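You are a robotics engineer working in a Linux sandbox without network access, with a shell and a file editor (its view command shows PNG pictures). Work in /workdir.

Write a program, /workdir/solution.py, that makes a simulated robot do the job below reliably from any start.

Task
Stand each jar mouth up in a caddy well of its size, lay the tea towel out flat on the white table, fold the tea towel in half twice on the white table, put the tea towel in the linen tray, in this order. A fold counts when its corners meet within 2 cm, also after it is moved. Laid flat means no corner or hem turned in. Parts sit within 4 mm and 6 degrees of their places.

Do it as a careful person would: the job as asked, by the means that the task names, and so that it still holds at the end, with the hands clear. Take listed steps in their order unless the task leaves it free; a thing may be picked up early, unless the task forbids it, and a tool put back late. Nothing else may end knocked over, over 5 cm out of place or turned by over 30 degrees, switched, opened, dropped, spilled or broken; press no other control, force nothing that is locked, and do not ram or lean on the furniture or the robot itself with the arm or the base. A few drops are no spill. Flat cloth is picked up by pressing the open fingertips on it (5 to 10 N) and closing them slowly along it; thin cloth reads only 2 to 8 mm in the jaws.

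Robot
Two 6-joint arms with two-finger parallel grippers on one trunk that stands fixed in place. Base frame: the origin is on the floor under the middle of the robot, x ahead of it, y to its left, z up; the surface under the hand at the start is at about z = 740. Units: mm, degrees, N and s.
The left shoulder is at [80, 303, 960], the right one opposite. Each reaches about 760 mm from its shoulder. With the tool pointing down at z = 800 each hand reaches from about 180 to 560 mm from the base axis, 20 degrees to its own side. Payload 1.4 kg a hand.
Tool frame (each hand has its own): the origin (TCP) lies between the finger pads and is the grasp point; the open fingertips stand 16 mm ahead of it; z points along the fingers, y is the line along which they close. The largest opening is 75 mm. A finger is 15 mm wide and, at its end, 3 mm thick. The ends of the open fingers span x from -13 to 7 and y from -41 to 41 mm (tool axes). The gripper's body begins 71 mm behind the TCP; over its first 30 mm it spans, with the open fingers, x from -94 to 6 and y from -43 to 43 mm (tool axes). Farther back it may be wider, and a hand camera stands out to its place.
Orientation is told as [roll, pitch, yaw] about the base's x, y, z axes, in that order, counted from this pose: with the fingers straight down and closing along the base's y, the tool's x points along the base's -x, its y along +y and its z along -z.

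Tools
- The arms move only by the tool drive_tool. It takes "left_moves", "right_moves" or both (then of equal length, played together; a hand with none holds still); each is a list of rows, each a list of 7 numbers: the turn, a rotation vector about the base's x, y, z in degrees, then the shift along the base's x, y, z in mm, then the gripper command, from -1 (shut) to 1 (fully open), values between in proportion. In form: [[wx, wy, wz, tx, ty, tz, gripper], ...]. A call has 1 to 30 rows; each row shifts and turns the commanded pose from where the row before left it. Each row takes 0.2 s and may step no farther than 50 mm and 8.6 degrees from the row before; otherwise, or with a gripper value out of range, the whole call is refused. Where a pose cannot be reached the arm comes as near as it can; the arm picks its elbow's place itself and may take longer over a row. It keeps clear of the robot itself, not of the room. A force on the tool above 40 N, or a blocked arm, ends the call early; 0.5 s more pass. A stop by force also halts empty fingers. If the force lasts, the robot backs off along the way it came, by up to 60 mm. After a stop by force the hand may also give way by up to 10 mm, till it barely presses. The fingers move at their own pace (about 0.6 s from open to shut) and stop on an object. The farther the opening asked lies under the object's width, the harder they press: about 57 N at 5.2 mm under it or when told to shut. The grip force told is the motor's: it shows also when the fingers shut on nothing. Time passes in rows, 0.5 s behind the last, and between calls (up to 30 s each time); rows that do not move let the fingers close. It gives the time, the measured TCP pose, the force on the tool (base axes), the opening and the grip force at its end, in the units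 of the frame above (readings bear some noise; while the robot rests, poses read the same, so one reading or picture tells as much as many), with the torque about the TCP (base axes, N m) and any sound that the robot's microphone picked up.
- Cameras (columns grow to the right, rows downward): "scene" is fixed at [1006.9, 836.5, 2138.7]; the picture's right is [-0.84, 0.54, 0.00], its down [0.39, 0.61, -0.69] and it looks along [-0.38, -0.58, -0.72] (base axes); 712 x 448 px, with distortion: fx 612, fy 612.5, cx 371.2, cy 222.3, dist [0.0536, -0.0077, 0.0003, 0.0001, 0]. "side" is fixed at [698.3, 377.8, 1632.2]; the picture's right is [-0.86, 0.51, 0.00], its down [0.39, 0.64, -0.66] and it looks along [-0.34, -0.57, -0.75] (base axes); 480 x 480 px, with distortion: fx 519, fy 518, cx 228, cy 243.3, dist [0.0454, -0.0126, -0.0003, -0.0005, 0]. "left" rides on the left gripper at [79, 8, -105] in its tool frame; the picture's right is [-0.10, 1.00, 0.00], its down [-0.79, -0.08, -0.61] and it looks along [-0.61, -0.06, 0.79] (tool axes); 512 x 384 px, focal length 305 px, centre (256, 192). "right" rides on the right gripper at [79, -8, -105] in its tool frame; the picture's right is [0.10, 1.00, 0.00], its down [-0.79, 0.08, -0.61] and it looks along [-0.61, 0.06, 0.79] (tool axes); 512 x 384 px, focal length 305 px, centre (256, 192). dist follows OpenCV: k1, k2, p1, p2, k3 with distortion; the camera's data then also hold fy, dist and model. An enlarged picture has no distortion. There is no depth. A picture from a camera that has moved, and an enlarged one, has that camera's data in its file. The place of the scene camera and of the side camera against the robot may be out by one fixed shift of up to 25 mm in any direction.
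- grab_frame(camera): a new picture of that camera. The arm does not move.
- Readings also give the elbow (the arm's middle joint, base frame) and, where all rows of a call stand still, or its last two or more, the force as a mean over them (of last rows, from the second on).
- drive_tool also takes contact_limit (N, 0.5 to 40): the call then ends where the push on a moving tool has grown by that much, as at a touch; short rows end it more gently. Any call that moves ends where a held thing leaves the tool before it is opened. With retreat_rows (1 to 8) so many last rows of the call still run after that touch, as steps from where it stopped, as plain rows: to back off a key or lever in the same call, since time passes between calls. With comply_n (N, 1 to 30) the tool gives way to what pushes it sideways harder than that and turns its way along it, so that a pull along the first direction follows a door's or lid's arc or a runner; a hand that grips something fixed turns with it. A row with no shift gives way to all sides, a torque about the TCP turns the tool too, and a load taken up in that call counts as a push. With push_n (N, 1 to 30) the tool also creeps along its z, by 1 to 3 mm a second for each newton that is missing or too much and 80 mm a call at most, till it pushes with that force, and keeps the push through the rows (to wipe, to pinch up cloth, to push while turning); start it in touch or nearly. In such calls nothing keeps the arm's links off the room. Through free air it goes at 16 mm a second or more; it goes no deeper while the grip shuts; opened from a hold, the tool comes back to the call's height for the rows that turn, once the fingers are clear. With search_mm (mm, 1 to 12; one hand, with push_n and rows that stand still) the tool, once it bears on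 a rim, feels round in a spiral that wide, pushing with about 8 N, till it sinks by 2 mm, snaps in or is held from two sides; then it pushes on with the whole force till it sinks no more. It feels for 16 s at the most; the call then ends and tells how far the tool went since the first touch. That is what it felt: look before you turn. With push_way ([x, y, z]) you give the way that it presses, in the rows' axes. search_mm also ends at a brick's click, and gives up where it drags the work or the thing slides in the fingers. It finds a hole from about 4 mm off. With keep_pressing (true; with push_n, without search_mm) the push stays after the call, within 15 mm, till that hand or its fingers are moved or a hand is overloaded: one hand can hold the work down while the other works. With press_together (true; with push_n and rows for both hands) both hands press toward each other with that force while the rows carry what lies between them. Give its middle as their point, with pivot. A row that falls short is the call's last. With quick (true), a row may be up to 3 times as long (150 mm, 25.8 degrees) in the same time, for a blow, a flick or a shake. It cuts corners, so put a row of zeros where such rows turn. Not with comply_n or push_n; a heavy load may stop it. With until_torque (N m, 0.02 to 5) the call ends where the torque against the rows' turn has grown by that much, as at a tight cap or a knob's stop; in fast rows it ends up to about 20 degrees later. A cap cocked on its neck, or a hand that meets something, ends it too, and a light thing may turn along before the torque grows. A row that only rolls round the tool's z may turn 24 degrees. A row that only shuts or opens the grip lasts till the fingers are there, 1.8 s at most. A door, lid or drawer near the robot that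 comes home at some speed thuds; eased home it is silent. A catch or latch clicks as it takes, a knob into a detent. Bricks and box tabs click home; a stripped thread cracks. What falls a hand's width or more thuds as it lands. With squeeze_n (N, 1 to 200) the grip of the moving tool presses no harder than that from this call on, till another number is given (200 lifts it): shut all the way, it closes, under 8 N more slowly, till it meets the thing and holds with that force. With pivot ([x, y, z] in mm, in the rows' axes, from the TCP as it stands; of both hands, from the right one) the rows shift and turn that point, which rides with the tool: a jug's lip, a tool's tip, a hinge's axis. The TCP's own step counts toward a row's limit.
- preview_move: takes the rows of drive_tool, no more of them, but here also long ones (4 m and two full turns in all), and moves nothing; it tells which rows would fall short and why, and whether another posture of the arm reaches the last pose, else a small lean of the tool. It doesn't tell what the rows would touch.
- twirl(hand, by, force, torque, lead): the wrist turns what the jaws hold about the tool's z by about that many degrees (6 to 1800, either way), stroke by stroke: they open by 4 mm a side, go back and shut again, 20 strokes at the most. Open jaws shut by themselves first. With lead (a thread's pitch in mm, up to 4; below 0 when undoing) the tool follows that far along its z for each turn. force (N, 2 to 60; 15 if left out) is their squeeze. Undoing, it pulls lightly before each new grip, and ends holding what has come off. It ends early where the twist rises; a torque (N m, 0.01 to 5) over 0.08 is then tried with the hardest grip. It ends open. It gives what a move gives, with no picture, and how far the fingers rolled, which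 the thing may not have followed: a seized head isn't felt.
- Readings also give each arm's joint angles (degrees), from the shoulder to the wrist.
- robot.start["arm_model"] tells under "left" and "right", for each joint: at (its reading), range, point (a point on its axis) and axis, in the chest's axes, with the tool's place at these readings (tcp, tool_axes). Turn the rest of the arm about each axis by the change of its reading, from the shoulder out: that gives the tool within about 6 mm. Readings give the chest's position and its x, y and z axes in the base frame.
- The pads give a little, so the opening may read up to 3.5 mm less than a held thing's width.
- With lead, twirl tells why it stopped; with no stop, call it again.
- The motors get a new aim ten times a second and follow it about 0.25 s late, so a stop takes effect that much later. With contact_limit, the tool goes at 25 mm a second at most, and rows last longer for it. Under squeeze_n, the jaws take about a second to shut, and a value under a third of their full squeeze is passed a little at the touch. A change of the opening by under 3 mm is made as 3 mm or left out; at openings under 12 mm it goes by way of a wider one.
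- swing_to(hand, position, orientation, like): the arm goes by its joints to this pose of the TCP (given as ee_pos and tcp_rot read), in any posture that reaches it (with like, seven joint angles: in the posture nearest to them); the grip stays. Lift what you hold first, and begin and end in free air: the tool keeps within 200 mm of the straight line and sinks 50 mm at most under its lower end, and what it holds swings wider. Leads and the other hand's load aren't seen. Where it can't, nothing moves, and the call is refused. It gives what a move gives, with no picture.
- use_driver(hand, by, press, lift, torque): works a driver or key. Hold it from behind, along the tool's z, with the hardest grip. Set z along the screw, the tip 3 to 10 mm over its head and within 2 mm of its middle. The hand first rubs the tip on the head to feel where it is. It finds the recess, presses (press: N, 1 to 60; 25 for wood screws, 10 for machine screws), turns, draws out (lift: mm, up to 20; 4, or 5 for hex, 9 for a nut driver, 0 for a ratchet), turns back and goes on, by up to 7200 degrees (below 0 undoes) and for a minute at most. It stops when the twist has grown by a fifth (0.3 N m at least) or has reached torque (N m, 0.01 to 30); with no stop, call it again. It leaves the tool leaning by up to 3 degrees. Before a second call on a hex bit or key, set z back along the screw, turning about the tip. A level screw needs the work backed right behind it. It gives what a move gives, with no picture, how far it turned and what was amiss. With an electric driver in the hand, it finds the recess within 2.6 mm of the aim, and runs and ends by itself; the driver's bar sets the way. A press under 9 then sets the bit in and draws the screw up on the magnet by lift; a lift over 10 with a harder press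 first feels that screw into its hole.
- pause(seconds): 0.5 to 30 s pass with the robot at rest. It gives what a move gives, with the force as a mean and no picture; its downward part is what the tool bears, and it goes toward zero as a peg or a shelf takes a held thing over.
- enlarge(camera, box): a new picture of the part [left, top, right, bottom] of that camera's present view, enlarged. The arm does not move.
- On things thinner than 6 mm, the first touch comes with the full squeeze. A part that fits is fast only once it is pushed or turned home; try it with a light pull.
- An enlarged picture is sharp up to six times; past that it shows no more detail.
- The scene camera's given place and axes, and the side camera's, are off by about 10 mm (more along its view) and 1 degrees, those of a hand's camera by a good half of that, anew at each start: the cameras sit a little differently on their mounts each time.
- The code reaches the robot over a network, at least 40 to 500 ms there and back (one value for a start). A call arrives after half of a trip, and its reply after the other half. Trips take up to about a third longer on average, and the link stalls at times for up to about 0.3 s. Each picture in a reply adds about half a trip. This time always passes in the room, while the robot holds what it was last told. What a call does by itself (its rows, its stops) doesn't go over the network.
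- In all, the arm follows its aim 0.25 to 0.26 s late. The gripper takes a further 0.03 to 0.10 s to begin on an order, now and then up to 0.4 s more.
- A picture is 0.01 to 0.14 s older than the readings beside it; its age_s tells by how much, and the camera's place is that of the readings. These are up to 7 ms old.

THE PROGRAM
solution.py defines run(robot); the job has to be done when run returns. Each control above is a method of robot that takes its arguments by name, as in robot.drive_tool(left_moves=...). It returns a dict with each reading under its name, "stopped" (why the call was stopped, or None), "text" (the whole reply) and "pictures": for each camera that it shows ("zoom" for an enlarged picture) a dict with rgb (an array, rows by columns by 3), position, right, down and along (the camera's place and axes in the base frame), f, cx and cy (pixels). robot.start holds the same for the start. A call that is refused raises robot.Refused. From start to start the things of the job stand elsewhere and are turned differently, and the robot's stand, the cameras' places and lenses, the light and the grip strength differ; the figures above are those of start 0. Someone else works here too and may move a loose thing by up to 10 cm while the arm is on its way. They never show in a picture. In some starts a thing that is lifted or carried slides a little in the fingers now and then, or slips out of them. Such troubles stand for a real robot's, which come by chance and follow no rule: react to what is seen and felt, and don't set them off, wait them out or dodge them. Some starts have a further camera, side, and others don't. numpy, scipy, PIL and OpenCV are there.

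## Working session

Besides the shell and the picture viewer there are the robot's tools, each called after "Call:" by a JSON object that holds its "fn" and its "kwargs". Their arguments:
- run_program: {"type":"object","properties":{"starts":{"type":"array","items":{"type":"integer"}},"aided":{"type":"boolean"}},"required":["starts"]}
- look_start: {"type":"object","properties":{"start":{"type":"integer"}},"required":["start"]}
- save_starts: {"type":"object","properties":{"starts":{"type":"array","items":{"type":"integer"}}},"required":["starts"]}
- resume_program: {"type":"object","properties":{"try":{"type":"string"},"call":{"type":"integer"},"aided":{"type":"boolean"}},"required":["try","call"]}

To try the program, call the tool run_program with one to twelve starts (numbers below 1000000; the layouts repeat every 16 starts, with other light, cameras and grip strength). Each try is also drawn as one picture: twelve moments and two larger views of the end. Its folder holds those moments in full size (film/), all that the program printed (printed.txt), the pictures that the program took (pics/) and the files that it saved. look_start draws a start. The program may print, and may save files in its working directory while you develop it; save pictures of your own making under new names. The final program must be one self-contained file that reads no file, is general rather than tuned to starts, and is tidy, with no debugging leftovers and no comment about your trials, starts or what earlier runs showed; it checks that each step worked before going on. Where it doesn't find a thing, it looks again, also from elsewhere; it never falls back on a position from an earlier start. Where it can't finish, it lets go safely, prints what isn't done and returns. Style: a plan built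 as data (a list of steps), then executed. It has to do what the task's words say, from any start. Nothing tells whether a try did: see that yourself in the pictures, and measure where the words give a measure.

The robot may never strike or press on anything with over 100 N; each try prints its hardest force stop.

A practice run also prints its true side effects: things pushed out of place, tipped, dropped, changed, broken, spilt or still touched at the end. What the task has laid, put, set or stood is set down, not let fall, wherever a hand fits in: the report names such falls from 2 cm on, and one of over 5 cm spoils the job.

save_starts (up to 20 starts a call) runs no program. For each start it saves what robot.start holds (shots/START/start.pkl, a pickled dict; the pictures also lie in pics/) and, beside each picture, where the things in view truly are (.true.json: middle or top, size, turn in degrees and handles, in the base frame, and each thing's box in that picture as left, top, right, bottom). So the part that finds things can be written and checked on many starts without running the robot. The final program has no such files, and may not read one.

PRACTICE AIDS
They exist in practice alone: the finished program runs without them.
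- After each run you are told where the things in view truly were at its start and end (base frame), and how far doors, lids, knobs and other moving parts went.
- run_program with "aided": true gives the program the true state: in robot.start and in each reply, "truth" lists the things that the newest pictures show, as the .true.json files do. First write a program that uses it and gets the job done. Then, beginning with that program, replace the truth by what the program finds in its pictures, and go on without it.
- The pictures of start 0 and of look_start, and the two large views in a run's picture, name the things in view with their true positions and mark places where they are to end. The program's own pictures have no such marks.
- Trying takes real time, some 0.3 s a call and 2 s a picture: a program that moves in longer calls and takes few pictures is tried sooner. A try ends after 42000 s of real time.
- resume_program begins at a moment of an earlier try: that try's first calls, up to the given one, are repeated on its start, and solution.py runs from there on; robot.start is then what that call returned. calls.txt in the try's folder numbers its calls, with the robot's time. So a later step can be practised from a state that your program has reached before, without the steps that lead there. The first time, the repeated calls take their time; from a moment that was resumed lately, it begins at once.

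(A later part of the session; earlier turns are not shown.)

```bash
cd /workdir; python3 - <<'E'
s=open('/workdir/src/60_jar_plan.py').read()
s=s.replace("np.arange(-10, 71, 5) * DEG, np.arange(-80, 81, 8) * DEG","np.arange(-35, 71, 5) * DEG, np.arange(-104, 105, 8) * DEG")
s=s.replace('''        opening = jar_opening(kind, 10)
        margin = np.minimum(self.room.clearance(arm, low + 0, opening, self.room.jars, lift=12),
''','''        opening, in_well = jar_opening(kind, 10), self.room.caddy.outside(foot) < 0
        margin = np.minimum(self.room.clearance(arm, low, opening, self.room.jars, lift=28 * in_well),
''')
s=s[:s.index("    def next_transfer")]+'''    def way_round(self, feet, jar, wells):
        """A transfer to the free spot of the table from which a jar best gets to a well."""
        spots = at_height(self.room.table.middle, TABLE_Z) + square_steps(480, 80)
        spots = spots[(self.room.table.outside(spots) < -70) & (self.room.free_space(spots, [jar]) > 65)
                      & (self.room.from_towel(spots) > 50) & (norm(spots - self.room.caddy.middle) < 450)]

        def merit(first):
            moved = {**feet, jar: tuple(first.goal)}
            return min(first.merit, max(self.transfer(moved, jar, well).merit for well in wells if fits(jar, well)))

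        return max((self.transfer(feet, jar, goal=tuple(spot)) for spot in spots), key=merit, default=None)

    def next_transfer(self):
        jars = self.room.jars
        feet = {jar: tuple(jar.foot) for jar in jars}
        wells = [well for well in range(len(WELL_PLACES)) if all(jar.well != well for jar in jars)]
        order = self.best_order(feet, [jar for jar in jars if jar.well is None], wells)[1]
        if not order:
            raise Trouble("the jars do not match the free wells")
        worst = min(order, key=lambda transfer: transfer.merit)
        if worst.merit < 3:
            detour = self.way_round(feet, worst.jar, wells)
            if detour and detour.merit > max(worst.merit, -3) and norm(detour.goal - worst.jar.foot) > 30:
                return detour
        if order[0].merit < -3:
            raise Trouble(f"no grip on a {order[0].jar.kind.name} jar keeps clear")
        return order[0]


'''
s=s.replace('''    def transfer(self, feet, jar, well, goal):
''','''    def transfer(self, feet, jar, well=None, goal=None):
        goal = goal or tuple(well_foot(self.room.caddy, well))
''')
s=s.replace('''            if 0 < WELL_RADII[well] - jar.kind.radius < 4:
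                goal = tuple(well_foot(self.room.caddy, well))
                first = self.transfer(feet, jar, well, goal)
                cost, rest = self.best_order({**feet, jar: goal}, [j for j in jars if j is not jar],
''','''            if fits(jar, well):
                first = self.transfer(feet, jar, well)
                cost, rest = self.best_order({**feet, jar: tuple(first.goal)}, [j for j in jars if j is not jar],
''')
s=s.replace('''class JarPlanner:''','''def fits(jar, well):
    return 0 < WELL_RADII[well] - jar.kind.radius < 4


class JarPlanner:''')
open('/workdir/src/60_jar_plan.py','w').write(s)
s=open('/workdir/src/45_room.py').read()
s=s.replace('''self.jars = None
''','''self.jars = None
        self.towel = np.zeros((0, 2))

    def from_towel(self, points):
        """Level distance from points to the towel, as it was last seen."""
        return norm(points[..., None, :2] - self.towel).min(axis=-1, initial=1e3)
''',1)
open('/workdir/src/45_room.py','w').write(s)
s=open('/workdir/dev/t14.py').read()
s=s[:s.index("if __name__")]+'''def sim(st):
    o=[]
    while any(j.well is None for j in st.room.jars) and len(o)<7:
        try: x=JarPlanner(st).next_transfer()
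        except Trouble as e: return o+[(-99,str(e))]
        o.append((x.merit,'%s%s>%s %s l%.0f y%.0f/%.0f m%.0f |'%(x.jar.kind.name[0],x.jar.foot[:2].astype(int),x.well,x.arm.name[0],x.lean/DEG,x.pick_yaw/DEG,x.place_yaw/DEG,x.merit))); x.jar.foot=x.goal; x.jar.well=x.well
    return o
if __name__=='__main__':
  rng=np.random.default_rng(0)
  for s in (2,3,4,7,9,10,12,13,15):
    st=fake_station(s); t=time.time(); o=sim(st)
    print(s,'%.1fs'%(time.time()-t),*[x[1] for x in o])
    ms=[]
    while len(ms)<6:
        st=fake_station(s); j=st.room.jars[rng.integers(4)]; j.foot+=rng.uniform(40,100)*heading(rng.uniform(0,7))
        if st.room.table.outside(j.foot)>-40 or st.room.free_space(j.foot+10*UP,[j])<j.kind.radius+10: continue
        p=j.foot[:2].copy(); o=sim(st); ms.append('%d:%.0f'%(len(o),min(o)[0])+(str(p.round()) if min(o)[0]<0 else ''))
    print('    ',*ms)
'''
open('/workdir/dev/t14.py','w').write(s)
E
python3 build.py x_calib.py; python3 dev/t14.py
```

```text
1415 lines
2 1.7s s[615 170]>0 l l25 y-13/6 m17 | l[714 223]>2 l l50 y-7/-32 m14 | l[373 167]>3 l l-5 y-23/2 m14 | s[284 156]>1 l l10 y-65/7 m16 |
     4:12 4:12 4:12 4:14 4:12 4:14
3 2.1s l[567 248]>3 l l20 y-30/20 m17 | s[707 265]>1 l l45 y5/31 m15 | s[464 206]>0 l l20 y-13/6 m17 | l[391  79]>2 l l20 y-34/9 m17 |
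     4:15 4:15 4:15 4:14 4:15 4:14
4 2.1s s[347 211]>0 l l20 y-65/-32 m16 | s[565 141]>1 l l20 y-17/0 m17 | l[668  85]>3 l l45 y-19/-32 m15 | l[395  97]>2 l l20 y-31/0 m17 |
     4:15 4:15 4:15 4:15 4:4 4:15
7 1.6s l[334  50]>3 l l20 y-42/17 m17 | s[265 150]>0 l l-20 y-36/19 m14 | s[442 229]>1 l l10 y-11/46 m16 | l[555 117]>2 l l20 y-20/15 m17 |
     4:14 4:14 4:14 4:14 4:14 4:14
9 1.6s l[301 229]>3 l l15 y-56/9 m16 | s[639 257]>1 l l30 y-20/69 m15 | s[348 146]>0 l l-20 y-28/-10 m8 | l[497 218]>2 l l20 y-11/-2 m17 |
     4:8 4:8 4:8 4:8 4:8 4:8
10 1.3s l[615 221]>3 l l25 y-8/23 m17 | s[292 236]>0 l l20 y-79/75 m15 | s[363 144]>1 l l15 y-35/40 m16 | l[274 146]>2 l l20 y-76/28 m16 |
     4:15 4:15 4:15 4:15 4:15 4:15
12 1.4s s[248 309]>1 l l-15 y59/-55 m11 | s[354 231]>0 l l20 y-53/19 m16 | l[217 225]>3 l l-25 y-2/-33 m13 | l[596 129]>2 l l25 y-18/13 m16 |
     4:11 4:11 4:10 4:11 4:11 4:11
13 1.5s l[427 -33]>3 r l45 y36/-9 m15 | s[ 547 -184]>0 r l30 y21/34 m16 | l[ 275 -242]>2 l l55 y-84/-18 m14 | s[ 411 -172]>1 l l35 y-53/-47 m16 |
     4:14 4:14 4:14 4:13 4:13 4:12
15 1.5s s[307 114]>1 l l20 y-61/9 m17 | l[233  26]>3 l l-20 y-26/28 m13 | l[560 179]>2 l l20 y-14/-61 m14 | s[216 122]>0 l l-35 y-1/-70 m10 |
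     4:10 4:10 4:10 4:10 4:10 4:10
```

```bash
cd /workdir; python3 - <<'E'
s=open('src/50_station.py').read()
old=s[s.index("    def parking(self, arm):"):s.index("    def look(self")]
new='''    def park(self, *arms, showing=np.zeros((0, 3))):
        """Folds arms away, each where it hides least of some points from the fixed cameras."""
        for arm in arms or self.arms:
            postures = FOLDED + np.outer([55, 90, 125, 20], [arm.side * DEG, 0, 0, 0, 0, 0])
            centres, radii = arm.balls(postures, arm.width)
            cost = 0.03 * abs(postures - arm.joints).max(axis=1) + [0, 0.03, 0.06, 0.06]
            for camera in self.fixed if len(showing) else ():
                eye = camera.pose()[0]
                beside = norm(np.cross(centres[:, :, None] - eye, unit(showing - eye)))
                cost += (beside < radii[:, None] + 15).any(axis=1).mean(axis=1)
            self.travel(arm, postures[(cost + 9 * (self.clearance(arm, postures) < 25)).argmin()], rest=2)

'''
s=s.replace(old,new)
old=s[s.index("    def viewpoints(self"):s.index("def surroundings")]
new='''    def watch(self, around):
        """Views of some points from the fixed cameras."""
        return [view for view in (self.look(camera, around) for camera in self.fixed) if view]

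    def viewpoints(self, arm, points, weights=1.0, margin=15):
        """Clear postures that show much of some points, and how steeply they show each (0: not at all)."""
        camera = self.cameras[arm.name]
        joints = self.random.uniform([-1.1, -0.9, 0.7, 0, -0.6, -1.75], [1.1, 1.2, 2.6, 1.45, 0.6, 1.75], (12000, 6))
        joints[:, 0] += bearing(points.mean(axis=0) - arm.base)
        joints = joints[arm.slack(joints) > 0]
        eyes, axes = arm.camera(joints)
        pixels = camera.pixels(points, (eyes, axes))
        beside = abs(pixels[..., 0] - camera.centre[0])
        lowest = CLEAR_ROWS + np.where(beside < 55, 120, np.maximum(beside - 110, 0))
        seen = (beside < camera.centre[0] - margin) & (pixels[..., 1] > margin) & (pixels[..., 1] < lowest)
        best = np.argsort(-(seen * weights).sum(axis=1), kind="stable")[:500]
        best = best[self.clearance(arm, joints[best]) > 28]
        sight = unit(eyes[best, None] - points)
        steepness = seen[best] * sight[..., 2]
        for z in (TRUNK_BOTTOM, TRUNK_TOP):
            crossing = points + sight * (z - points[:, 2:]) / np.maximum(sight[..., 2:], 1e-3)
            steepness *= (abs(crossing[..., :2] - TRUNK_MIDDLE) > TRUNK_HALF).any(axis=-1) | (eyes[best, 2:] < z)
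        return joints[best], steepness

    def overlook(self, arms, points, enlarged=False):
        """Views, one for each arm listed, that together show as much of some points as can be."""
        views, times_seen = [], np.zeros(len(points))
        for arm in arms:
            weights = 1 / (1 + 3 * times_seen) ** 2
            joints, steepness = self.viewpoints(arm, points, weights)
            if not steepness.any():
                continue
            gain = np.sqrt(steepness) @ weights * (1 - 0.03 * abs(joints - arm.joints).max(axis=1))
            self.travel(arm, joints[gain.argmax()], rest=2)
            times_seen += steepness[gain.argmax()]
            views.append(self.look(self.cameras[arm.name], surroundings(points, 30) if enlarged else None))
        return [view for view in views if view]


'''
s=s.replace(old,new)
open('src/50_station.py','w').write(s)

s=open('src/55_survey.py').read()
s=s[:s.index("def calibrate_arm")]
s=s.replace("itertools.product((75, 55), (0, -35, 35, 70, -70), station.arms)","itertools.product((75, 55), (0, -35, 35, -70, 70), station.arms)").replace("[swivel * arm.side, -35, 110, pitch, 0, 0]","[swivel * arm.side, -35, 118, pitch, 0, 0]")
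s+='''def calibrate_arm(station, arm, wanted=4):
    """Shows the caddy to a hand's camera from the postures that tell most about the arm."""
    camera, calibration, views, seen, failed = station.cameras[arm.name], station.calibration, [], 0, []

    def worth(joints):
        return (calibration.worth(camera, joints, caddy) - 0.4 * abs(joints - arm.joints).max()
                - sum(4 * np.exp(-norm(arm.camera(joints)[0] - eye) / 100) for eye in failed))

    for _ in range(3 * wanted):
        caddy = station.room.caddy
        wells = caddy.to_room(np.array([[x, y, CADDY_TOP] for x in range(-135, 136, 45) for y in (-25, 25)]))
        postures, steepness = station.viewpoints(arm, wells, margin=15 if seen else 35)
        lowest = steepness.min(axis=1)
        if not lowest.any():
            continue
        station.travel(arm, max(postures[lowest > min(0.45, 0.75 * lowest.max())][:60], key=worth), rest=2)
        views.append(station.look(camera))
        view = views[-1]
        if view.scale(caddy.middle) < 0.62:
            view = station.look(camera, surroundings(caddy.corners, 25 if seen > 1 else 70))
        if not sight_caddy(station, view):
            failed.append(views[-1].position)
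        elif (seen := seen + 1) == wanted:
            break
    if seen < 2:
        raise Trouble(f"the {arm.name} camera did not make out the caddy")
    return views


def calibrate_on_caddy(station):
    """Calibrates all cameras and both arms; fixed cameras that miss the caddy are given up."""
    first, views = search_caddy(station), []
    for arm in (first, station.rig.other(first)):
        station.park(station.rig.other(arm))
        views += calibrate_arm(station, arm)
        around = at_height(arm.base, TABLE_Z) + square_steps(600, 100)
        views += station.overlook([arm] * 2, around[(around[:, 0] > 0) & (norm(around - arm.base) < 700)])
    corners = station.room.caddy.corners
    station.park(showing=corners)
    for camera in list(station.fixed):
        sight_caddy(station, station.look(camera, surroundings(corners, 130)))
        if not sight_caddy(station, station.look(camera, surroundings(corners, 30))):
            station.fixed.remove(camera)
    return views + [station.look(camera) for camera in station.fixed]


def table_points(table, step=90):
    points = table.to_room(at_height(square_steps(TABLE_HALF[0], step), TABLE_Z))
    return points[table.outside(points) < 0]


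def calibrate_on_table(station, views):
    """Finds the table and refines the calibration on its edges and on the fingertips."""
    room, calibration = station.room, station.calibration
    clarity, place = find_table([view.refresh() for view in views], room.caddy)
    if clarity < 0.35:
        raise Trouble("the white table is not in sight")
    room.table = calibration.add_landmark(Landmark.table(place))
    views = views + station.overlook(station.arms * 2, table_points(room.table))
    for arm in station.arms:
        camera = station.cameras[arm.name]
        tips = find_fingertips(camera, [view for view in views if view.camera is camera])
        if tips is not None:
            calibration.fingertips[camera] = tips
    earlier = len(calibration.sightings)
    for reach in (22, 8):
        del calibration.sightings[earlier:]
        for view in views:
            calibration.register(view.refresh(), [room.table, room.caddy], reach)
        calibration.solve()
    if calibration.misses.std() > 1.6:
        raise Trouble("the pictures do not agree with each other")
    return [view.refresh() for view in views]


def locate_tray(station, views):
    room = station.room
    clarity, place = find_tray(views, room.table, room.caddy)
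    if clarity < 0.3:
        raise Trouble("the linen tray is not in sight")
    room.tray = Landmark.tray(place)


def locate_jars(station, views):
    """Finds the jars that stand on the table; those in wells stay as they are known."""
    room, found = station.room, []
    for kind in JAR_KINDS:
        for foot in jar_candidates(views, room.table, kind):
            found.append((*fit_jar([view for view in views if view.shows(foot + 50 * UP)], kind, foot, 5, 1.0), kind))
    room.jars = [jar for jar in room.jars or () if jar.well is not None]
    for foot, contrast, kind in sorted(found, key=lambda candidate: -candidate[1]):
        jar = Jar(kind, foot)
        wells = sum(fits(jar, well) for well in range(len(WELL_PLACES)))
        if (contrast > 0.055 and room.free_space(foot) > kind.radius - 5
                and sum(other.kind is kind for other in room.jars) < wells):
            room.jars.append(jar)


def survey(station):
    views = calibrate_on_table(station, calibrate_on_caddy(station))
    locate_tray(station, views)
    locate_jars(station, views)
    return views


'''
open('src/55_survey.py','w').write(s)

s=open('src/30_view.py').read()
s=s.replace('''    def rays(self, pixels):''','''    def shows(self, point):
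        return self.depth(point) > 40 and (abs(2 * self.project(point) - self.size) < self.size).all()

    def rays(self, pixels):''')
open('src/30_view.py','w').write(s)
s=open('src/42_jars_see.py').read()
s=s.replace("kind, count=8)","kind, count=5)")
open('src/42_jars_see.py','w').write(s)
s=open('src/10_arm.py').read()
s=s.replace('''        self.width = reading[self.name + "_width"]
''','''        self.angles = list(reading[self.name + "_joint angles"])
        self.width = reading[self.name + "_width"]
''')
open('src/10_arm.py','w').write(s)
s=open('src/20_rig.py').read()
s=s.replace('''orientation=angles.tolist())''','''orientation=angles.tolist(),
                  like=arm.angles)''')
open('src/20_rig.py','w').write(s)

s=open('src/35_calib.py').read()
s=s.replace('''def solve_pose(view, points, pixels, across, tolerance):''','''def solve_pose(view, points, pixels, across, tolerance):''')
open('src/35_calib.py','w').write(s)
E
cat > src/62_jar_move.py <<'E'
# --------------------------------------------------------------------------------- moving the jars

CARRY_Z = CADDY_TOP + 7
LOCAL_SPREAD = np.array([6, 6, 1.5, 0.25 * DEG, 0.25 * DEG, 1.0 * DEG])


def straight(arm, start, goal):
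    """A joint path along which the tool goes straight from one posture to another."""
    (here, axes), (there, goal_axes) = arm.forward(start), arm.forward(goal)
    shares = np.linspace(0, 1, int(norm(there - here) / 10) + 3)[:, None]
    return arm.inverse(here + shares * (there - here), from_rotvec(shares * to_rotvec(goal_axes @ axes.T)) @ axes)


def as_seen(view, landmark, point, reach_mm):
    """Where a point of a landmark lies for the arm that took this view, or None."""
    position, axes = view.position, view.axes
    match = match_outline(view, landmark, reach_mm * view.scale(point))
    view.refresh()
    if match is None:
        return None
    seen_from, seen_axes, root = landmark.to_room(match[1]), landmark.axes @ match[2], match[3]
    gap = np.concatenate([position - seen_from, to_rotvec(axes @ seen_axes.T)])
    change = -np.linalg.solve(root[:, :6].T @ root[:, :6] + np.diag(LOCAL_SPREAD ** -2),
                              root[:, :6].T @ (root[:, :6] @ gap + root[:, 6]))
    return position + from_rotvec(-change[3:]) @ (point - position - change[:3])


class JarMove:
    """Takes one jar from the table to its well."""

    def __init__(self, station, transfer):
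        self.station, self.rig, self.room = station, station.rig, station.room
        self.plan, self.arm, self.jar, self.kind = transfer, transfer.arm, transfer.jar, transfer.jar.kind
        self.camera = station.cameras[self.arm.name]
        self.held = None

    def grip(self, foot, yaw):
        if self.held is None:
            return jar_grip(self.arm, self.kind, foot, yaw, self.plan.lean)
        tool = attitude(yaw, self.held[1])
        return self.arm.inverse(foot - tool @ self.held[0], tool)

    @property
    def foot(self):
        position, tool = self.arm.pose
        return position + tool @ self.held[0]

    def move(self, foot, yaw, speed=0.4, within=None, **options):
        goal = self.grip(foot, yaw)
        self.rig.follow({self.arm: straight(self.arm, self.arm.joints, goal)}, speed, **options)
        if within:
            self.rig.settle({self.arm: goal}, within, self.held[0] if self.held else FINGERTIP)

    def sight_jar(self, reach):
        foot, contrast = fit_jar([self.station.look(self.camera)], self.kind, self.jar.foot, reach, 0.8)
        if contrast < 0.05:
            raise Trouble(f"a {self.kind.name} jar is not where it was")
        self.jar.foot = foot

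    def pick(self):
        arm, jar, yaw = self.arm, self.jar, self.plan.pick_yaw
        self.station.park(self.rig.other(arm))
        arm.opening = jar_opening(self.kind, 10)
        self.station.travel(arm, self.grip(jar.foot + JAR_HOVER * UP, yaw), rest=2)
        self.sight_jar(15)
        self.move(jar.foot + 45 * UP, yaw, within=2)
        self.move(jar.foot, yaw, speed=0.3, within=1.5)
        self.sight_jar(6)
        self.rig.settle({arm: self.grip(jar.foot, yaw)})
        self.rig.set_jaws({arm: 2 * self.kind.radius - 14})
        if abs(arm.width - 2 * self.kind.radius + 1.5) > 4:
            raise Trouble(f"the fingers did not close on the {self.kind.name} jar")
        self.sight_jar(6)
        position, tool = arm.pose
        self.held = ((jar.foot - position) @ tool, np.arctan2(-tool[2, 0], -tool[2, 2]))

    def carry(self):
        """Takes the jar to its goal round the other jars, and over them only if it must."""
        arm, random = self.arm, self.station.random
        start, goal = np.append(self.foot[:2], self.plan.pick_yaw), np.append(self.plan.goal[:2], self.plan.place_yaw)
        ways = [np.linspace(start, goal, 4) + np.pad(random.normal(0, spread, (2, 3)) * [1, 1, 0.004], ((1, 1), (0, 0)))
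                for spread in np.linspace(0, 130, 150)]
        for z, way in itertools.product((CARRY_Z, CARRY_Z + 35, CARRY_Z + 75), ways):
            way = resample(way, np.arange(4), np.linspace(0, 3, 46))
            feet = at_height(way, z)
            path = self.grip(feet, way[:, 2])
            gaps = np.minimum(self.station.clearance(arm, path, arm.width, [self.jar]),
                              self.room.free_space(feet + (self.kind.radius + 8) * (z > CARRY_Z) * UP,
                                                   [self.jar, self.room.caddy, self.room.tray]) - self.kind.radius)
            needed = np.minimum(gaps[0] + 0.1 * norm(feet - feet[0]), gaps[-1] + 0.1 * norm(feet - feet[-1]))
            if (arm.slack(path) > -DEG).all() and (gaps > np.minimum(needed - 2, 14)).all():
                self.move(feet[0], self.plan.pick_yaw, speed=0.3)
                self.rig.follow({arm: path}, speed=0.45)
                return
        raise Trouble(f"there is no clear way for the {self.kind.name} jar")

    def release(self):
        arm = self.arm
        self.rig.set_jaws({arm: jar_opening(self.kind, 8)})
        self.rig.resync(arm)
        position, tool = arm.pose
        self.rig.follow({arm: straight(arm, arm.joints, arm.inverse(position + JAR_HOVER * UP, tool))}, 0.3)


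E
cat > dev/x_jars.py <<'E'
def truth_map(st,robot):
    tt=[t for t in robot.known.values() if t['name']=='white table'][0]; T=Landmark.table([*tt['top'][:2],tt['yaw']*DEG])
    return lambda p: st.room.table.to_room(T.to_own(np.array(p,float)))
def jar_truth(robot,st,m):
    f=truth_map(st,robot); js=robot.thing('washed'); c=robot.known['jar caddy']
    if not js: return None
    t=min(js,key=lambda t:norm(f(t['centre'])-m.arm.pose[0])); C=Landmark.caddy([*c['centre'][:2],(c['yaw']+90)*DEG])
    return (C.to_own(np.array(t['centre']))-[WELL_PLACES[m.plan.well or 0],0,m.kind.height/2])@C.axes.T,t['tilt']
def experiment(robot):
    st=Station(robot)
    trace('sight_caddy',lambda r,s,v:(r,v and v.camera.name,v and round(v.focal)))
    trace('find_table'); trace('find_tray'); trace('fit_jar',lambda r,v,k,f,*a:(k.name,r[0][:2],(r[0]-f)[:2],round(r[1],3)))
    views=survey(st)
    for a in st.arms: say(a.name,a.offset/DEG,a.mount_error[:3],a.mount_error[3:]/DEG,'rms',st.calibration.misses.std())
    save(st,'survey')
    f=truth_map(st,robot)
    for j in st.room.jars: say('jar',j.kind.name,j.foot,min([j.foot-f(t['centre']) for t in robot.start['truth'] if 'washed' in t['name']],key=norm)[:2])
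    while any(j.well is None for j in st.room.jars):
        t=JarPlanner(st).next_transfer(); say('PLAN',t.jar.kind.name,t.jar.foot,t.well,t.arm.name,np.array([t.lean,t.pick_yaw,t.place_yaw])/DEG,t.merit)
        m=JarMove(st,t); arm=m.arm; m.pick(); say('picked',arm.width,arm.grip_force,m.held[0],m.held[1]/DEG)
        m.carry(); yaw=t.place_yaw; goal=at_height(t.goal,CADDY_TOP)
        for reach in (8,4):
            m.move(goal+5*UP,yaw,within=0.8)
            w=as_seen(st.look(m.camera),st.room.caddy,at_height(t.goal,CADDY_TOP),8)
            if w is not None: goal=w
            say('well',w is not None and w-at_height(t.goal,CADDY_TOP),'foot-well',m.foot-goal,'truth',jar_truth(robot,st,m),arm.width)
        m.move(goal-9*UP,yaw,speed=0.1,rest=2); st.look(m.camera)
        say('lowered',m.foot-goal,'truth',jar_truth(robot,st,m),arm.force)
        if (m.foot-goal)[2]>-4:
            r=st.rig.send({arm:[arm.aim]*5},push_n=6,push_way=[0,0,-1],search_mm=5); say([l for l in r['text'].split('\n') if not l.startswith(('left_','right_','chest','truth'))]); st.look(m.camera)
            say('searched',m.foot-goal,'truth',jar_truth(robot,st,m),arm.force)
            if (m.foot-goal)[2]>-6: raise Trouble('stuck')
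        else:
            m.move(at_height(m.foot,WELL_FLOOR-3),yaw,speed=0.15,press=2,rest=2); st.look(m.camera)
            say('seated',m.foot-goal,'truth',jar_truth(robot,st,m),arm.force)
        m.release(); t.jar.foot,t.jar.well=t.goal,t.well; st.look(m.camera); say('released truth',jar_truth(robot,st,m))
    st.park(); save(st,'jars')
E
python3 - <<'E'
s=open('/workdir/dev/harness.py').read()
s=s.replace("s.truth=robot.start.get('truth')\n","s.truth=robot.start.get('truth'); s.known={t['name']:t for t in s.truth or []}\n")
s=s.replace("s.last=r\n","s.last=r; s.known.update({t['name']:t for t in s.truth or []})\n")
s+='''def save(st,name):
    r=st.rig.robot; st.rig.robot=None; dump((st,SPY.known),name+'.pk'); st.rig.robot=r; say('SAVED',name,'after call',SPY.n)
'''
open('/workdir/dev/harness.py','w').write(s)
E
python3 build.py x_jars.py; python3 dev/fake.py 2; tail -8 /tmp/fake_start2/out.txt | cut -c1-200
```

```text
1638 lines
    views=survey(st)
  File "/workdir/solution.py", line 1330, in survey
    views = calibrate_on_table(station, calibrate_on_caddy(station))
  File "/workdir/solution.py", line 1287, in calibrate_on_table
    raise Trouble("the white table is not in sight")
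<run_path>.Trouble: the white table is not in sight

[39 54s r4 c5] END maxrss 171
```

```bash
cd /workdir; python3 - <<'E'
s=open('dev/fake.py').read()
s=s.replace("import sol,truth\n","import sol,truth,t14\n").replace("        c=s.start['truth'][0];","        s.room=t14.fake_station(n).room; s.r['text']=''\n        c=s.start['truth'][0];")
s=s.replace("im=np.full((H,W,3),200,np.uint8)","im=np.full((H,W,3),120,np.uint8)")
s=s.replace("        poly(s.cad.corners,(210,160,90))\n","""        def line(X,c,w):
            d=(X-P['position'])@np.array([P['right'],P['down'],P['along']]).T
            if d[:,2].min()>10: cv2.polylines(im,[((d[:,:2]/d[:,2:]*P['f']+[P['cx']-.5,P['cy']-.5])*16).astype(np.int32)],True,c,max(1,int(w*P['f']/d[:,2].mean())),cv2.LINE_AA,4)
        for u in np.linspace(-465,465,7)[:-1]:
            for v in np.linspace(-290,290,5)[:-1]: poly(s.room.table.to_room(np.array([[u,v,740],[u+155,v,740],[u+155,v+145,740],[u,v+145,740]])),(210,210,210))
        line(s.room.tray.corners-[0,0,10],(60,60,60),12)
        poly(s.cad.corners,(210,160,90))
        for j in s.room.jars:
            for z,r in j.kind.rings: line(j.foot+sol.at_height(r*sol.heading(np.arange(0,6.28,.2)),z),(90,90,90),.7)
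""")
s=s.replace("            s.pose[h]=p,R_;","            for j in s.room.jars:\n                if np.linalg.norm((j.foot-p)[:2])<15: s.r[h+'_width']=max(s.r[h+'_width'],2*j.kind.radius-1)\n            s.pose[h]=p,R_;")
s=s.replace("    grab_frame=enlarge\n","    grab_frame=enlarge\n    def swing_to(s,**k): return dict(s.r)\n    pause=swing_to\n")
s=s.replace("runpy.run_path('/workdir/solution.py')['run'](R(int(sys.argv[1])))","G=runpy.run_path('/workdir/solution.py'); G['FRICTION_LAG'][:]=1e-6; G['FRICTION_PER_LOAD'][:]=0; G['SAG_PER_LOAD'][:]=0; G['GEAR_PLAY'][:]=0; G['run'](R(int(sys.argv[1])))")
open('dev/fake.py','w').write(s)
E
python3 dev/fake.py 2; tail -28 /tmp/fake_start2/out.txt | cut -c1-200
```

```text
[48 69s r12 c13] jar large [710.69 227.3  740.  ] [-2.04 -0.46]
[48 69s r12 c14] PLAN small [612.44 174.3  740.  ] 0 left [ 25.   -12.82   6.3 ] 16.650934149601134
[51 79s r12 c14] fit_jar ('small', array([614.69, 174.05]), array([ 2.25, -0.25]), np.float64(0.258))
[54 81s r12 c14] fit_jar ('small', array([613.69, 174.55]), array([-1. ,  0.5]), np.float64(0.194))
[57 82s r12 c14] fit_jar ('small', array([613.44, 174.05]), array([-0.25, -0.5 ]), np.float64(0.148))
[57 82s r12 c14] picked 41.0 0.1 [20.31 -0.28 43.24] 25.000035173257526
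[61 87s r12 c14] well [-1.    0.47  0.02] foot-well [ 1.   -0.47  4.98] truth (array([ 117.07, -175.84,  740.  ]), 0) 28.0
[63 88s r12 c14] well [-0.95  0.44 -0.01] foot-well [-0.04  0.03  5.03] truth (array([ 117.07, -175.84,  740.  ]), 0) 28.0
[65 90s r12 c14] lowered [-0.  0. -9.] truth (array([ 117.07, -175.84,  740.  ]), 0) [ 0.4 -0.5 -0.5]
[67 91s r12 c14] seated [ -8.66  -0.97 -37.74] truth (array([-124.93, -178.84,  754.  ]), 0) [ 0.4 -0.5 -0.5]
[71 93s r13 c14] released truth (array([-124.93, -178.84,  754.  ]), 0)
[71 93s r13 c14] PLAN large [710.69 227.3  740.  ] 2 left [45.   -6.38 32.03] 14.692500026415358
[73 96s r13 c14] fit_jar ('large', array([712.19, 227.8 ]), array([1.5, 0.5]), np.float64(0.156))
[76 98s r13 c14] fit_jar ('large', array([719.69, 226.55]), array([ 7.5 , -1.25]), np.float64(0.05))
[79 99s r13 c14] fit_jar ('large', array([721.69, 226.55]), array([2., 0.]), np.float64(0.053))
[79 99s r13 c14] picked 55.0 0.1 [40.62 -0.2  43.43] 44.999996817796614
Traceback (most recent call last):
  File "/workdir/solution.py", line 1589, in run
    try: experiment(SPY)
         ~~~~~~~~~~^^^^^
  File "/workdir/solution.py", line 1621, in experiment
    m.carry(); yaw=t.place_yaw; goal=at_height(t.goal,CADDY_TOP)
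    ~~~~~~~^^
  File "/workdir/solution.py", line 1547, in carry
    raise Trouble(f"there is no clear way for the {self.kind.name} jar")
sol.Trouble: there is no clear way for the large jar

[79 99s r15 c16] END maxrss 187
```

```bash
cd /workdir
cat > dev/t15.py <<'E'
from lg import *
from sol import *
import t14,time
for s in range(16):
    st=t14.fake_station(s); o=[]
    def follow(paths,*a,**k):
        for arm,p in paths.items():
            arm.read=arm.to_read(p[-1],arm.sense)
            if len(p)==46: P=arm.forward(p)[0]; o.append('z%.0f len%.0f/%.0f'%(m.foot[2],norm(np.diff(P,axis=0)).sum(),norm(P[0]-P[-1])))
    st.rig.follow=follow; t0=time.time()
    while any(j.well is None for j in st.room.jars):
        t=JarPlanner(st).next_transfer(); m=JarMove(st,t); arm=m.arm
        try:
            st.park(st.rig.other(arm)); st.travel(arm,m.grip(t.jar.foot+JAR_HOVER*UP,t.pick_yaw)); m.move(t.jar.foot,t.pick_yaw)
            p,R=arm.pose; m.held=((t.jar.foot-p)@R,t.lean); arm.width=2*t.jar.kind.radius
            m.carry(); m.move(t.goal+JAR_HOVER*UP,t.place_yaw)
        except Trouble as e: o.append(str(e))
        t.jar.foot,t.jar.well=t.goal,t.well
    print(s,'%.1f'%(time.time()-t0),' | '.join(o))
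E
python3 dev/t15.py
```

```text
0 1.7 z781 len227/227 | z781 len263/263 | z781 len265/249 | z781 len123/123
1 1.9 z781 len488/333 | z781 len360/360 | z781 len220/220 | z781 len329/209
2 1.7 z781 len211/211 | z781 len372/368 | z781 len197/192 | z781 len247/241Traceback (most recent call last):
  File "/workdir/dev/t15.py", line 14, in <module>
    st.park(st.rig.other(arm)); st.travel(arm,m.grip(t.jar.foot+JAR_HOVER*UP,t.pick_yaw)); m.move(t.jar.foot,t.pick_yaw)
    ~~~~~~~^^^^^^^^^^^^^^^^^^^
  File "/workdir/dev/sol.py", line 1146, in park
    self.travel(arm, postures[(cost + 9 * (self.clearance(arm, postures) < 25)).argmin()], rest=2)
    ~~~~~~~~~~~^^^^^^^^^^^^^^^^^^^^^^^^^^^^^^^^^^^^^^^^^^^^^^^^^^^^^^^^^^^^^^^^^^^^^^^^^^^^^^^^^^^
  File "/workdir/dev/sol.py", line 1134, in travel
    self.rig.follow({arm: self.route(arm, goal, ignore)}, speed, rest=rest)
    ~~~~~~~~~~~~~~~^^^^^^^^^^^^^^^^^^^^^^^^^^^^^^^^^^^^^^^^^^^^^^^^^^^^^^^^
  File "/workdir/dev/t15.py", line 9, in follow
    if len(p)==46: P=arm.forward(p)[0]; o.append('z%.0f len%.0f/%.0f'%(m.foot[2],norm(np.diff(P,axis=0)).sum(),norm(P[0]-P[-1])))
                                                                       ^^^^^^
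  File "/workdir/dev/sol.py", line 1498, in foot
    return position + tool @ self.held[0]
                             ~~~~~~~~~^^^
TypeError: 'NoneType' object is not subscriptable
```

```bash
cd /workdir; sed -i 's/if len(p)==46:/if len(p)==46 and m.held:/' dev/t15.py; sed -i 's/(arm.slack(path) > -DEG).all()/(arm.slack(path) > -2 * DEG).all()/' src/62_jar_move.py; python3 build.py x_jars.py; python3 dev/t15.py
```

```text
1638 lines
0 1.9 z781 len227/227 | z781 len263/263 | z781 len265/249 | z781 len123/123
1 2.2 z781 len488/333 | z781 len360/360 | z781 len220/220 | z781 len329/209
2 1.8 z781 len211/211 | z781 len372/368 | z781 len197/192 | z781 len247/241
3 1.6 z781 len243/243 | z781 len223/223 | z781 len196/175 | z781 len282/282
4 1.5 z781 len89/89 | z781 len226/226 | z781 len244/244 | z781 len218/218
5 1.6 z781 len139/139 | z781 len245/245 | z781 len141/141 | z781 len246/246
6 1.6 z781 len249/249 | z781 len222/222 | z781 len323/323 | z781 len148/148
7 1.7 z781 len409/387 | z781 len189/189 | z781 len184/184 | z781 len322/322
8 1.7 z781 len230/230 | z781 len303/303 | z781 len332/329 | z781 len273/273
9 2.0 z781 len193/193 | z781 len532/369 | z781 len281/278 | z781 len232/207
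10 1.9 z781 len294/294 | z781 len358/106 | z781 len241/236 | z781 len473/296
11 2.1 z781 len133/133 | z816 len313/313 | z781 len367/362 | z781 len188/188
12 1.9 z781 len269/269 | z781 len407/299 | z781 len191/191 | z781 len303/303
13 1.8 z781 len262/262 | z781 len217/217 | z781 len421/384 | z781 len229/229
14 2.2 z781 len419/348 | z781 len183/161 | z781 len169/169 | z781 len324/221
15 2.4 z781 len196/196 | z781 len393/369 | z781 len475/308 | z781 len239/239
```

Call:
{"fn": "run_program", "kwargs": {"starts": [2,7,9,12,13,14], "aided": true}}

```text
start 2: the program ran to its end; ended at 192 s after 82 calls; force stops 0; side effects: wj jar0 is still touched; picture: runs/007_start2/film.png
truly, at the start (base frame, mm): jar caddy middle [388.0, 342.0, 757.0], turned 92.0 degrees; small washed jar middle [615.0, 170.0, 773.0], turned -111.0 degrees; small washed jar middle [284.0, 156.0, 773.0], turned 18.0 degrees; large washed jar middle [714.0, 223.0, 787.0], turned -6.0 degrees; large washed jar middle [373.0, 167.0, 787.0], turned 144.0 degrees; tea towel middle [504.0, -32.0, 761.0], its own corners [[509.0, 8.0, 741.0], [428.0, -138.0, 760.0], [465.0, -54.0, 798.0], [590.0, 75.0, 741.0]], 24% lying open; white table top [492.0, -35.0, 740.0], turned 90.0 degrees; tray top [392.0, -355.0, 744.0], turned -90.0 degrees; linen tray middle [392.0, -355.0, 752.0], turned -90.0 degrees
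truly, at the end (base frame, mm): jar caddy middle [386.0, 350.0, 757.0], turned 95.0 degrees; small washed jar middle [507.0, 347.0, 807.0], turned -92.0 degrees; small washed jar middle [284.0, 156.0, 773.0], turned 18.0 degrees; large washed jar middle [714.0, 223.0, 787.0], turned -6.0 degrees; large washed jar middle [373.0, 167.0, 787.0], turned 144.0 degrees; tea towel middle [504.0, -32.0, 761.0], its own corners [[509.0, 8.0, 741.0], [428.0, -138.0, 760.0], [465.0, -54.0, 798.0], [590.0, 75.0, 741.0]], 24% lying open; tray top [392.0, -355.0, 744.0], turned -90.0 degrees; linen tray middle [392.0, -355.0, 752.0], turned -90.0 degrees

start 7: the program ran to its end; ended at 240 s after 141 calls; force stops 0; side effects: wj jar0 is still touched; picture: runs/007_start7/film.png
truly, at the start (base frame, mm): jar caddy middle [360.0, 380.0, 757.0], turned -68.0 degrees; small washed jar middle [442.0, 229.0, 773.0], turned 63.0 degrees; small washed jar middle [265.0, 150.0, 773.0], turned -115.0 degrees; large washed jar middle [555.0, 117.0, 787.0], turned -155.0 degrees; large washed jar middle [334.0, 50.0, 787.0], turned 82.0 degrees; tea towel middle [494.0, -107.0, 763.0], its own corners [[516.0, -93.0, 741.0], [402.0, -201.0, 763.0], [466.0, -108.0, 798.0], [593.0, -44.0, 741.0]], 23% lying open; white table top [492.0, -85.0, 740.0], turned 90.0 degrees; tray top [392.0, -405.0, 744.0], turned -90.0 degrees; linen tray middle [392.0, -405.0, 752.0], turned -90.0 degrees
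truly, at the end (base frame, mm): jar caddy middle [360.0, 380.0, 757.0], turned -68.0 degrees; small washed jar middle [310.0, 357.0, 807.0], turned 121.0 degrees; small washed jar middle [257.0, 339.0, 783.0], turned -21.0 degrees; large washed jar middle [555.0, 117.0, 787.0], turned -155.0 degrees; large washed jar middle [465.0, 424.0, 796.0], turned 138.0 degrees; tea towel middle [494.0, -107.0, 763.0], its own corners [[516.0, -93.0, 741.0], [402.0, -201.0, 763.0], [466.0, -108.0, 798.0], [593.0, -44.0, 741.0]], 23% lying open; white table top [492.0, -85.0, 740.0], turned 90.0 degrees; tray top [392.0, -405.0, 744.0], turned -90.0 degrees; linen tray middle [392.0, -405.0, 752.0], turned -90.0 degrees

start 9: the program ran to its end; ended at 204 s after 110 calls; force stops 0; side effects: wj jar3 is still touched; picture: runs/007_start9/film.png
truly, at the start (base frame, mm): jar caddy middle [341.0, 380.0, 757.0], turned -100.0 degrees; small washed jar middle [348.0, 146.0, 773.0], turned -1.0 degrees; small washed jar middle [639.0, 257.0, 773.0], turned -112.0 degrees; large washed jar middle [497.0, 218.0, 787.0], turned 13.0 degrees; large washed jar middle [301.0, 229.0, 787.0], turned -15.0 degrees; tea towel middle [419.0, -26.0, 761.0], its own corners [[428.0, -3.0, 743.0], [353.0, -140.0, 756.0], [407.0, -29.0, 787.0], [479.0, 79.0, 741.0]], 23% lying open; white table top [442.0, -35.0, 740.0], turned 90.0 degrees; tray top [342.0, -355.0, 744.0], turned -90.0 degrees; linen tray middle [342.0, -355.0, 752.0], turned -90.0 degrees
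truly, at the end (base frame, mm): jar caddy middle [341.0, 380.0, 757.0], turned -100.0 degrees; small washed jar middle [348.0, 146.0, 773.0], turned -1.0 degrees; small washed jar middle [639.0, 257.0, 773.0], turned -112.0 degrees; large washed jar middle [497.0, 218.0, 787.0], turned 13.0 degrees; large washed jar middle [442.0, 365.0, 818.0], turned 49.0 degrees; tea towel middle [419.0, -26.0, 761.0], its own corners [[428.0, -3.0, 743.0], [353.0, -140.0, 756.0], [407.0, -29.0, 787.0], [479.0, 79.0, 741.0]], 23% lying open; white table top [442.0, -35.0, 740.0], turned 90.0 degrees; tray top [342.0, -355.0, 744.0], turned -90.0 degrees; linen tray middle [342.0, -355.0, 752.0], turned -90.0 degrees

start 12: the program ran to its end; ended at 288 s after 181 calls; force stops 0; side effects: none; picture: runs/007_start12/film.png
truly, at the start (base frame, mm): jar caddy middle [451.0, 399.0, 757.0], turned 128.0 degrees; small washed jar middle [354.0, 231.0, 773.0], turned -57.0 degrees; small washed jar middle [248.0, 309.0, 773.0], turned -132.0 degrees; large washed jar middle [596.0, 129.0, 787.0], turned 176.0 degrees; large washed jar middle [217.0, 225.0, 787.0], turned -168.0 degrees; tea towel middle [383.0, -74.0, 760.0], its own corners [[394.0, -41.0, 741.0], [314.0, -182.0, 764.0], [353.0, -101.0, 794.0], [453.0, 28.0, 741.0]], 23% lying open; white table top [442.0, -35.0, 740.0], turned 90.0 degrees; linen tray middle [342.0, -355.0, 752.0], turned -90.0 degrees
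truly, at the end (base frame, mm): jar caddy middle [435.0, 455.0, 757.0], turned 105.0 degrees; small washed jar middle [549.0, 486.0, 790.0], turned -24.0 degrees; small washed jar middle [482.0, 468.0, 783.0], turned 98.0 degrees; large washed jar middle [430.0, 380.0, 787.0], turned -153.0 degrees; large washed jar middle [337.0, 429.0, 797.0], turned 159.0 degrees; tea towel middle [383.0, -74.0, 760.0], its own corners [[394.0, -41.0, 741.0], [314.0, -182.0, 764.0], [353.0, -101.0, 794.0], [453.0, 28.0, 741.0]], 23% lying open; white table top [442.0, -35.0, 740.0], turned 90.0 degrees; tray top [342.0, -355.0, 744.0], turned -90.0 degrees; linen tray middle [342.0, -355.0, 752.0], turned -90.0 degrees

start 13: the program ran to its end; ended at 148 s after 84 calls; force stops 0; side effects: wj jar0 is still touched; picture: runs/007_start13/film.png
truly, at the start (base frame, mm): jar caddy middle [608.0, -57.0, 757.0], turned -145.0 degrees; small washed jar middle [547.0, -184.0, 773.0], turned 82.0 degrees; small washed jar middle [411.0, -172.0, 773.0], turned -52.0 degrees; large washed jar middle [427.0, -33.0, 787.0], turned 143.0 degrees; large washed jar middle [275.0, -242.0, 787.0], turned -14.0 degrees; tea towel middle [332.0, -340.0, 761.0], its own corners [[343.0, -320.0, 741.0], [201.0, -398.0, 766.0], [316.0, -359.0, 786.0], [453.0, -282.0, 741.0]], 24% lying open; white table top [358.0, -408.0, 740.0], turned 45.0 degrees; tray top [61.0, -564.0, 744.0], turned -135.0 degrees; linen tray middle [61.0, -564.0, 752.0], turned -135.0 degrees
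truly, at the end (base frame, mm): jar caddy middle [607.0, -58.0, 757.0], turned -144.0 degrees; small washed jar middle [543.0, 33.0, 783.0], turned 127.0 degrees; small washed jar middle [411.0, -172.0, 773.0], turned -52.0 degrees; large washed jar middle [427.0, -33.0, 787.0], turned 143.0 degrees; large washed jar middle [275.0, -242.0, 787.0], turned -14.0 degrees; tea towel middle [332.0, -340.0, 761.0], its own corners [[343.0, -320.0, 741.0], [201.0, -398.0, 766.0], [316.0, -359.0, 786.0], [453.0, -282.0, 741.0]], 24% lying open; tray top [61.0, -564.0, 744.0], turned -135.0 degrees; wall light leaflet middle [507.0, -252.0, 543.0], turned -135.0 degrees

start 14: the program ran to its end; ended at 168 s after 79 calls; force stops 0; side effects: wj jar3 is still touched; picture: runs/007_start14/film.png
truly, at the start (base frame, mm): jar caddy middle [445.0, 368.0, 757.0], turned -95.0 degrees; small washed jar middle [413.0, 204.0, 773.0], turned -124.0 degrees; small washed jar middle [320.0, 217.0, 773.0], turned -121.0 degrees; large washed jar middle [642.0, 230.0, 787.0], turned -140.0 degrees; large washed jar middle [315.0, 99.0, 787.0], turned 155.0 degrees; tea towel middle [394.0, -52.0, 760.0], its own corners [[412.0, -37.0, 741.0], [339.0, -176.0, 762.0], [375.0, -86.0, 785.0], [458.0, 71.0, 741.0]], 25% lying open; white table top [492.0, -35.0, 740.0], turned 90.0 degrees; tray top [392.0, -355.0, 744.0], turned -90.0 degrees; linen tray middle [392.0, -355.0, 752.0], turned -90.0 degrees
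truly, at the end (base frame, mm): jar caddy middle [445.0, 368.0, 757.0], turned -95.0 degrees; small washed jar middle [413.0, 204.0, 773.0], turned -124.0 degrees; small washed jar middle [320.0, 217.0, 773.0], turned -121.0 degrees; large washed jar middle [642.0, 230.0, 787.0], turned -140.0 degrees; large washed jar middle [535.0, 355.0, 821.0], turned -132.0 degrees; tea towel middle [394.0, -52.0, 760.0], its own corners [[412.0, -37.0, 741.0], [339.0, -176.0, 762.0], [375.0, -86.0, 785.0], [458.0, 71.0, 741.0]], 25% lying open; white table top [492.0, -35.0, 740.0], turned 90.0 degrees; tray top [392.0, -355.0, 744.0], turned -90.0 degrees; linen tray middle [392.0, -355.0, 752.0], turned -90.0 degrees; wall light leaflet middle [487.0, 180.0, 543.0], turned -90.0 degrees
```

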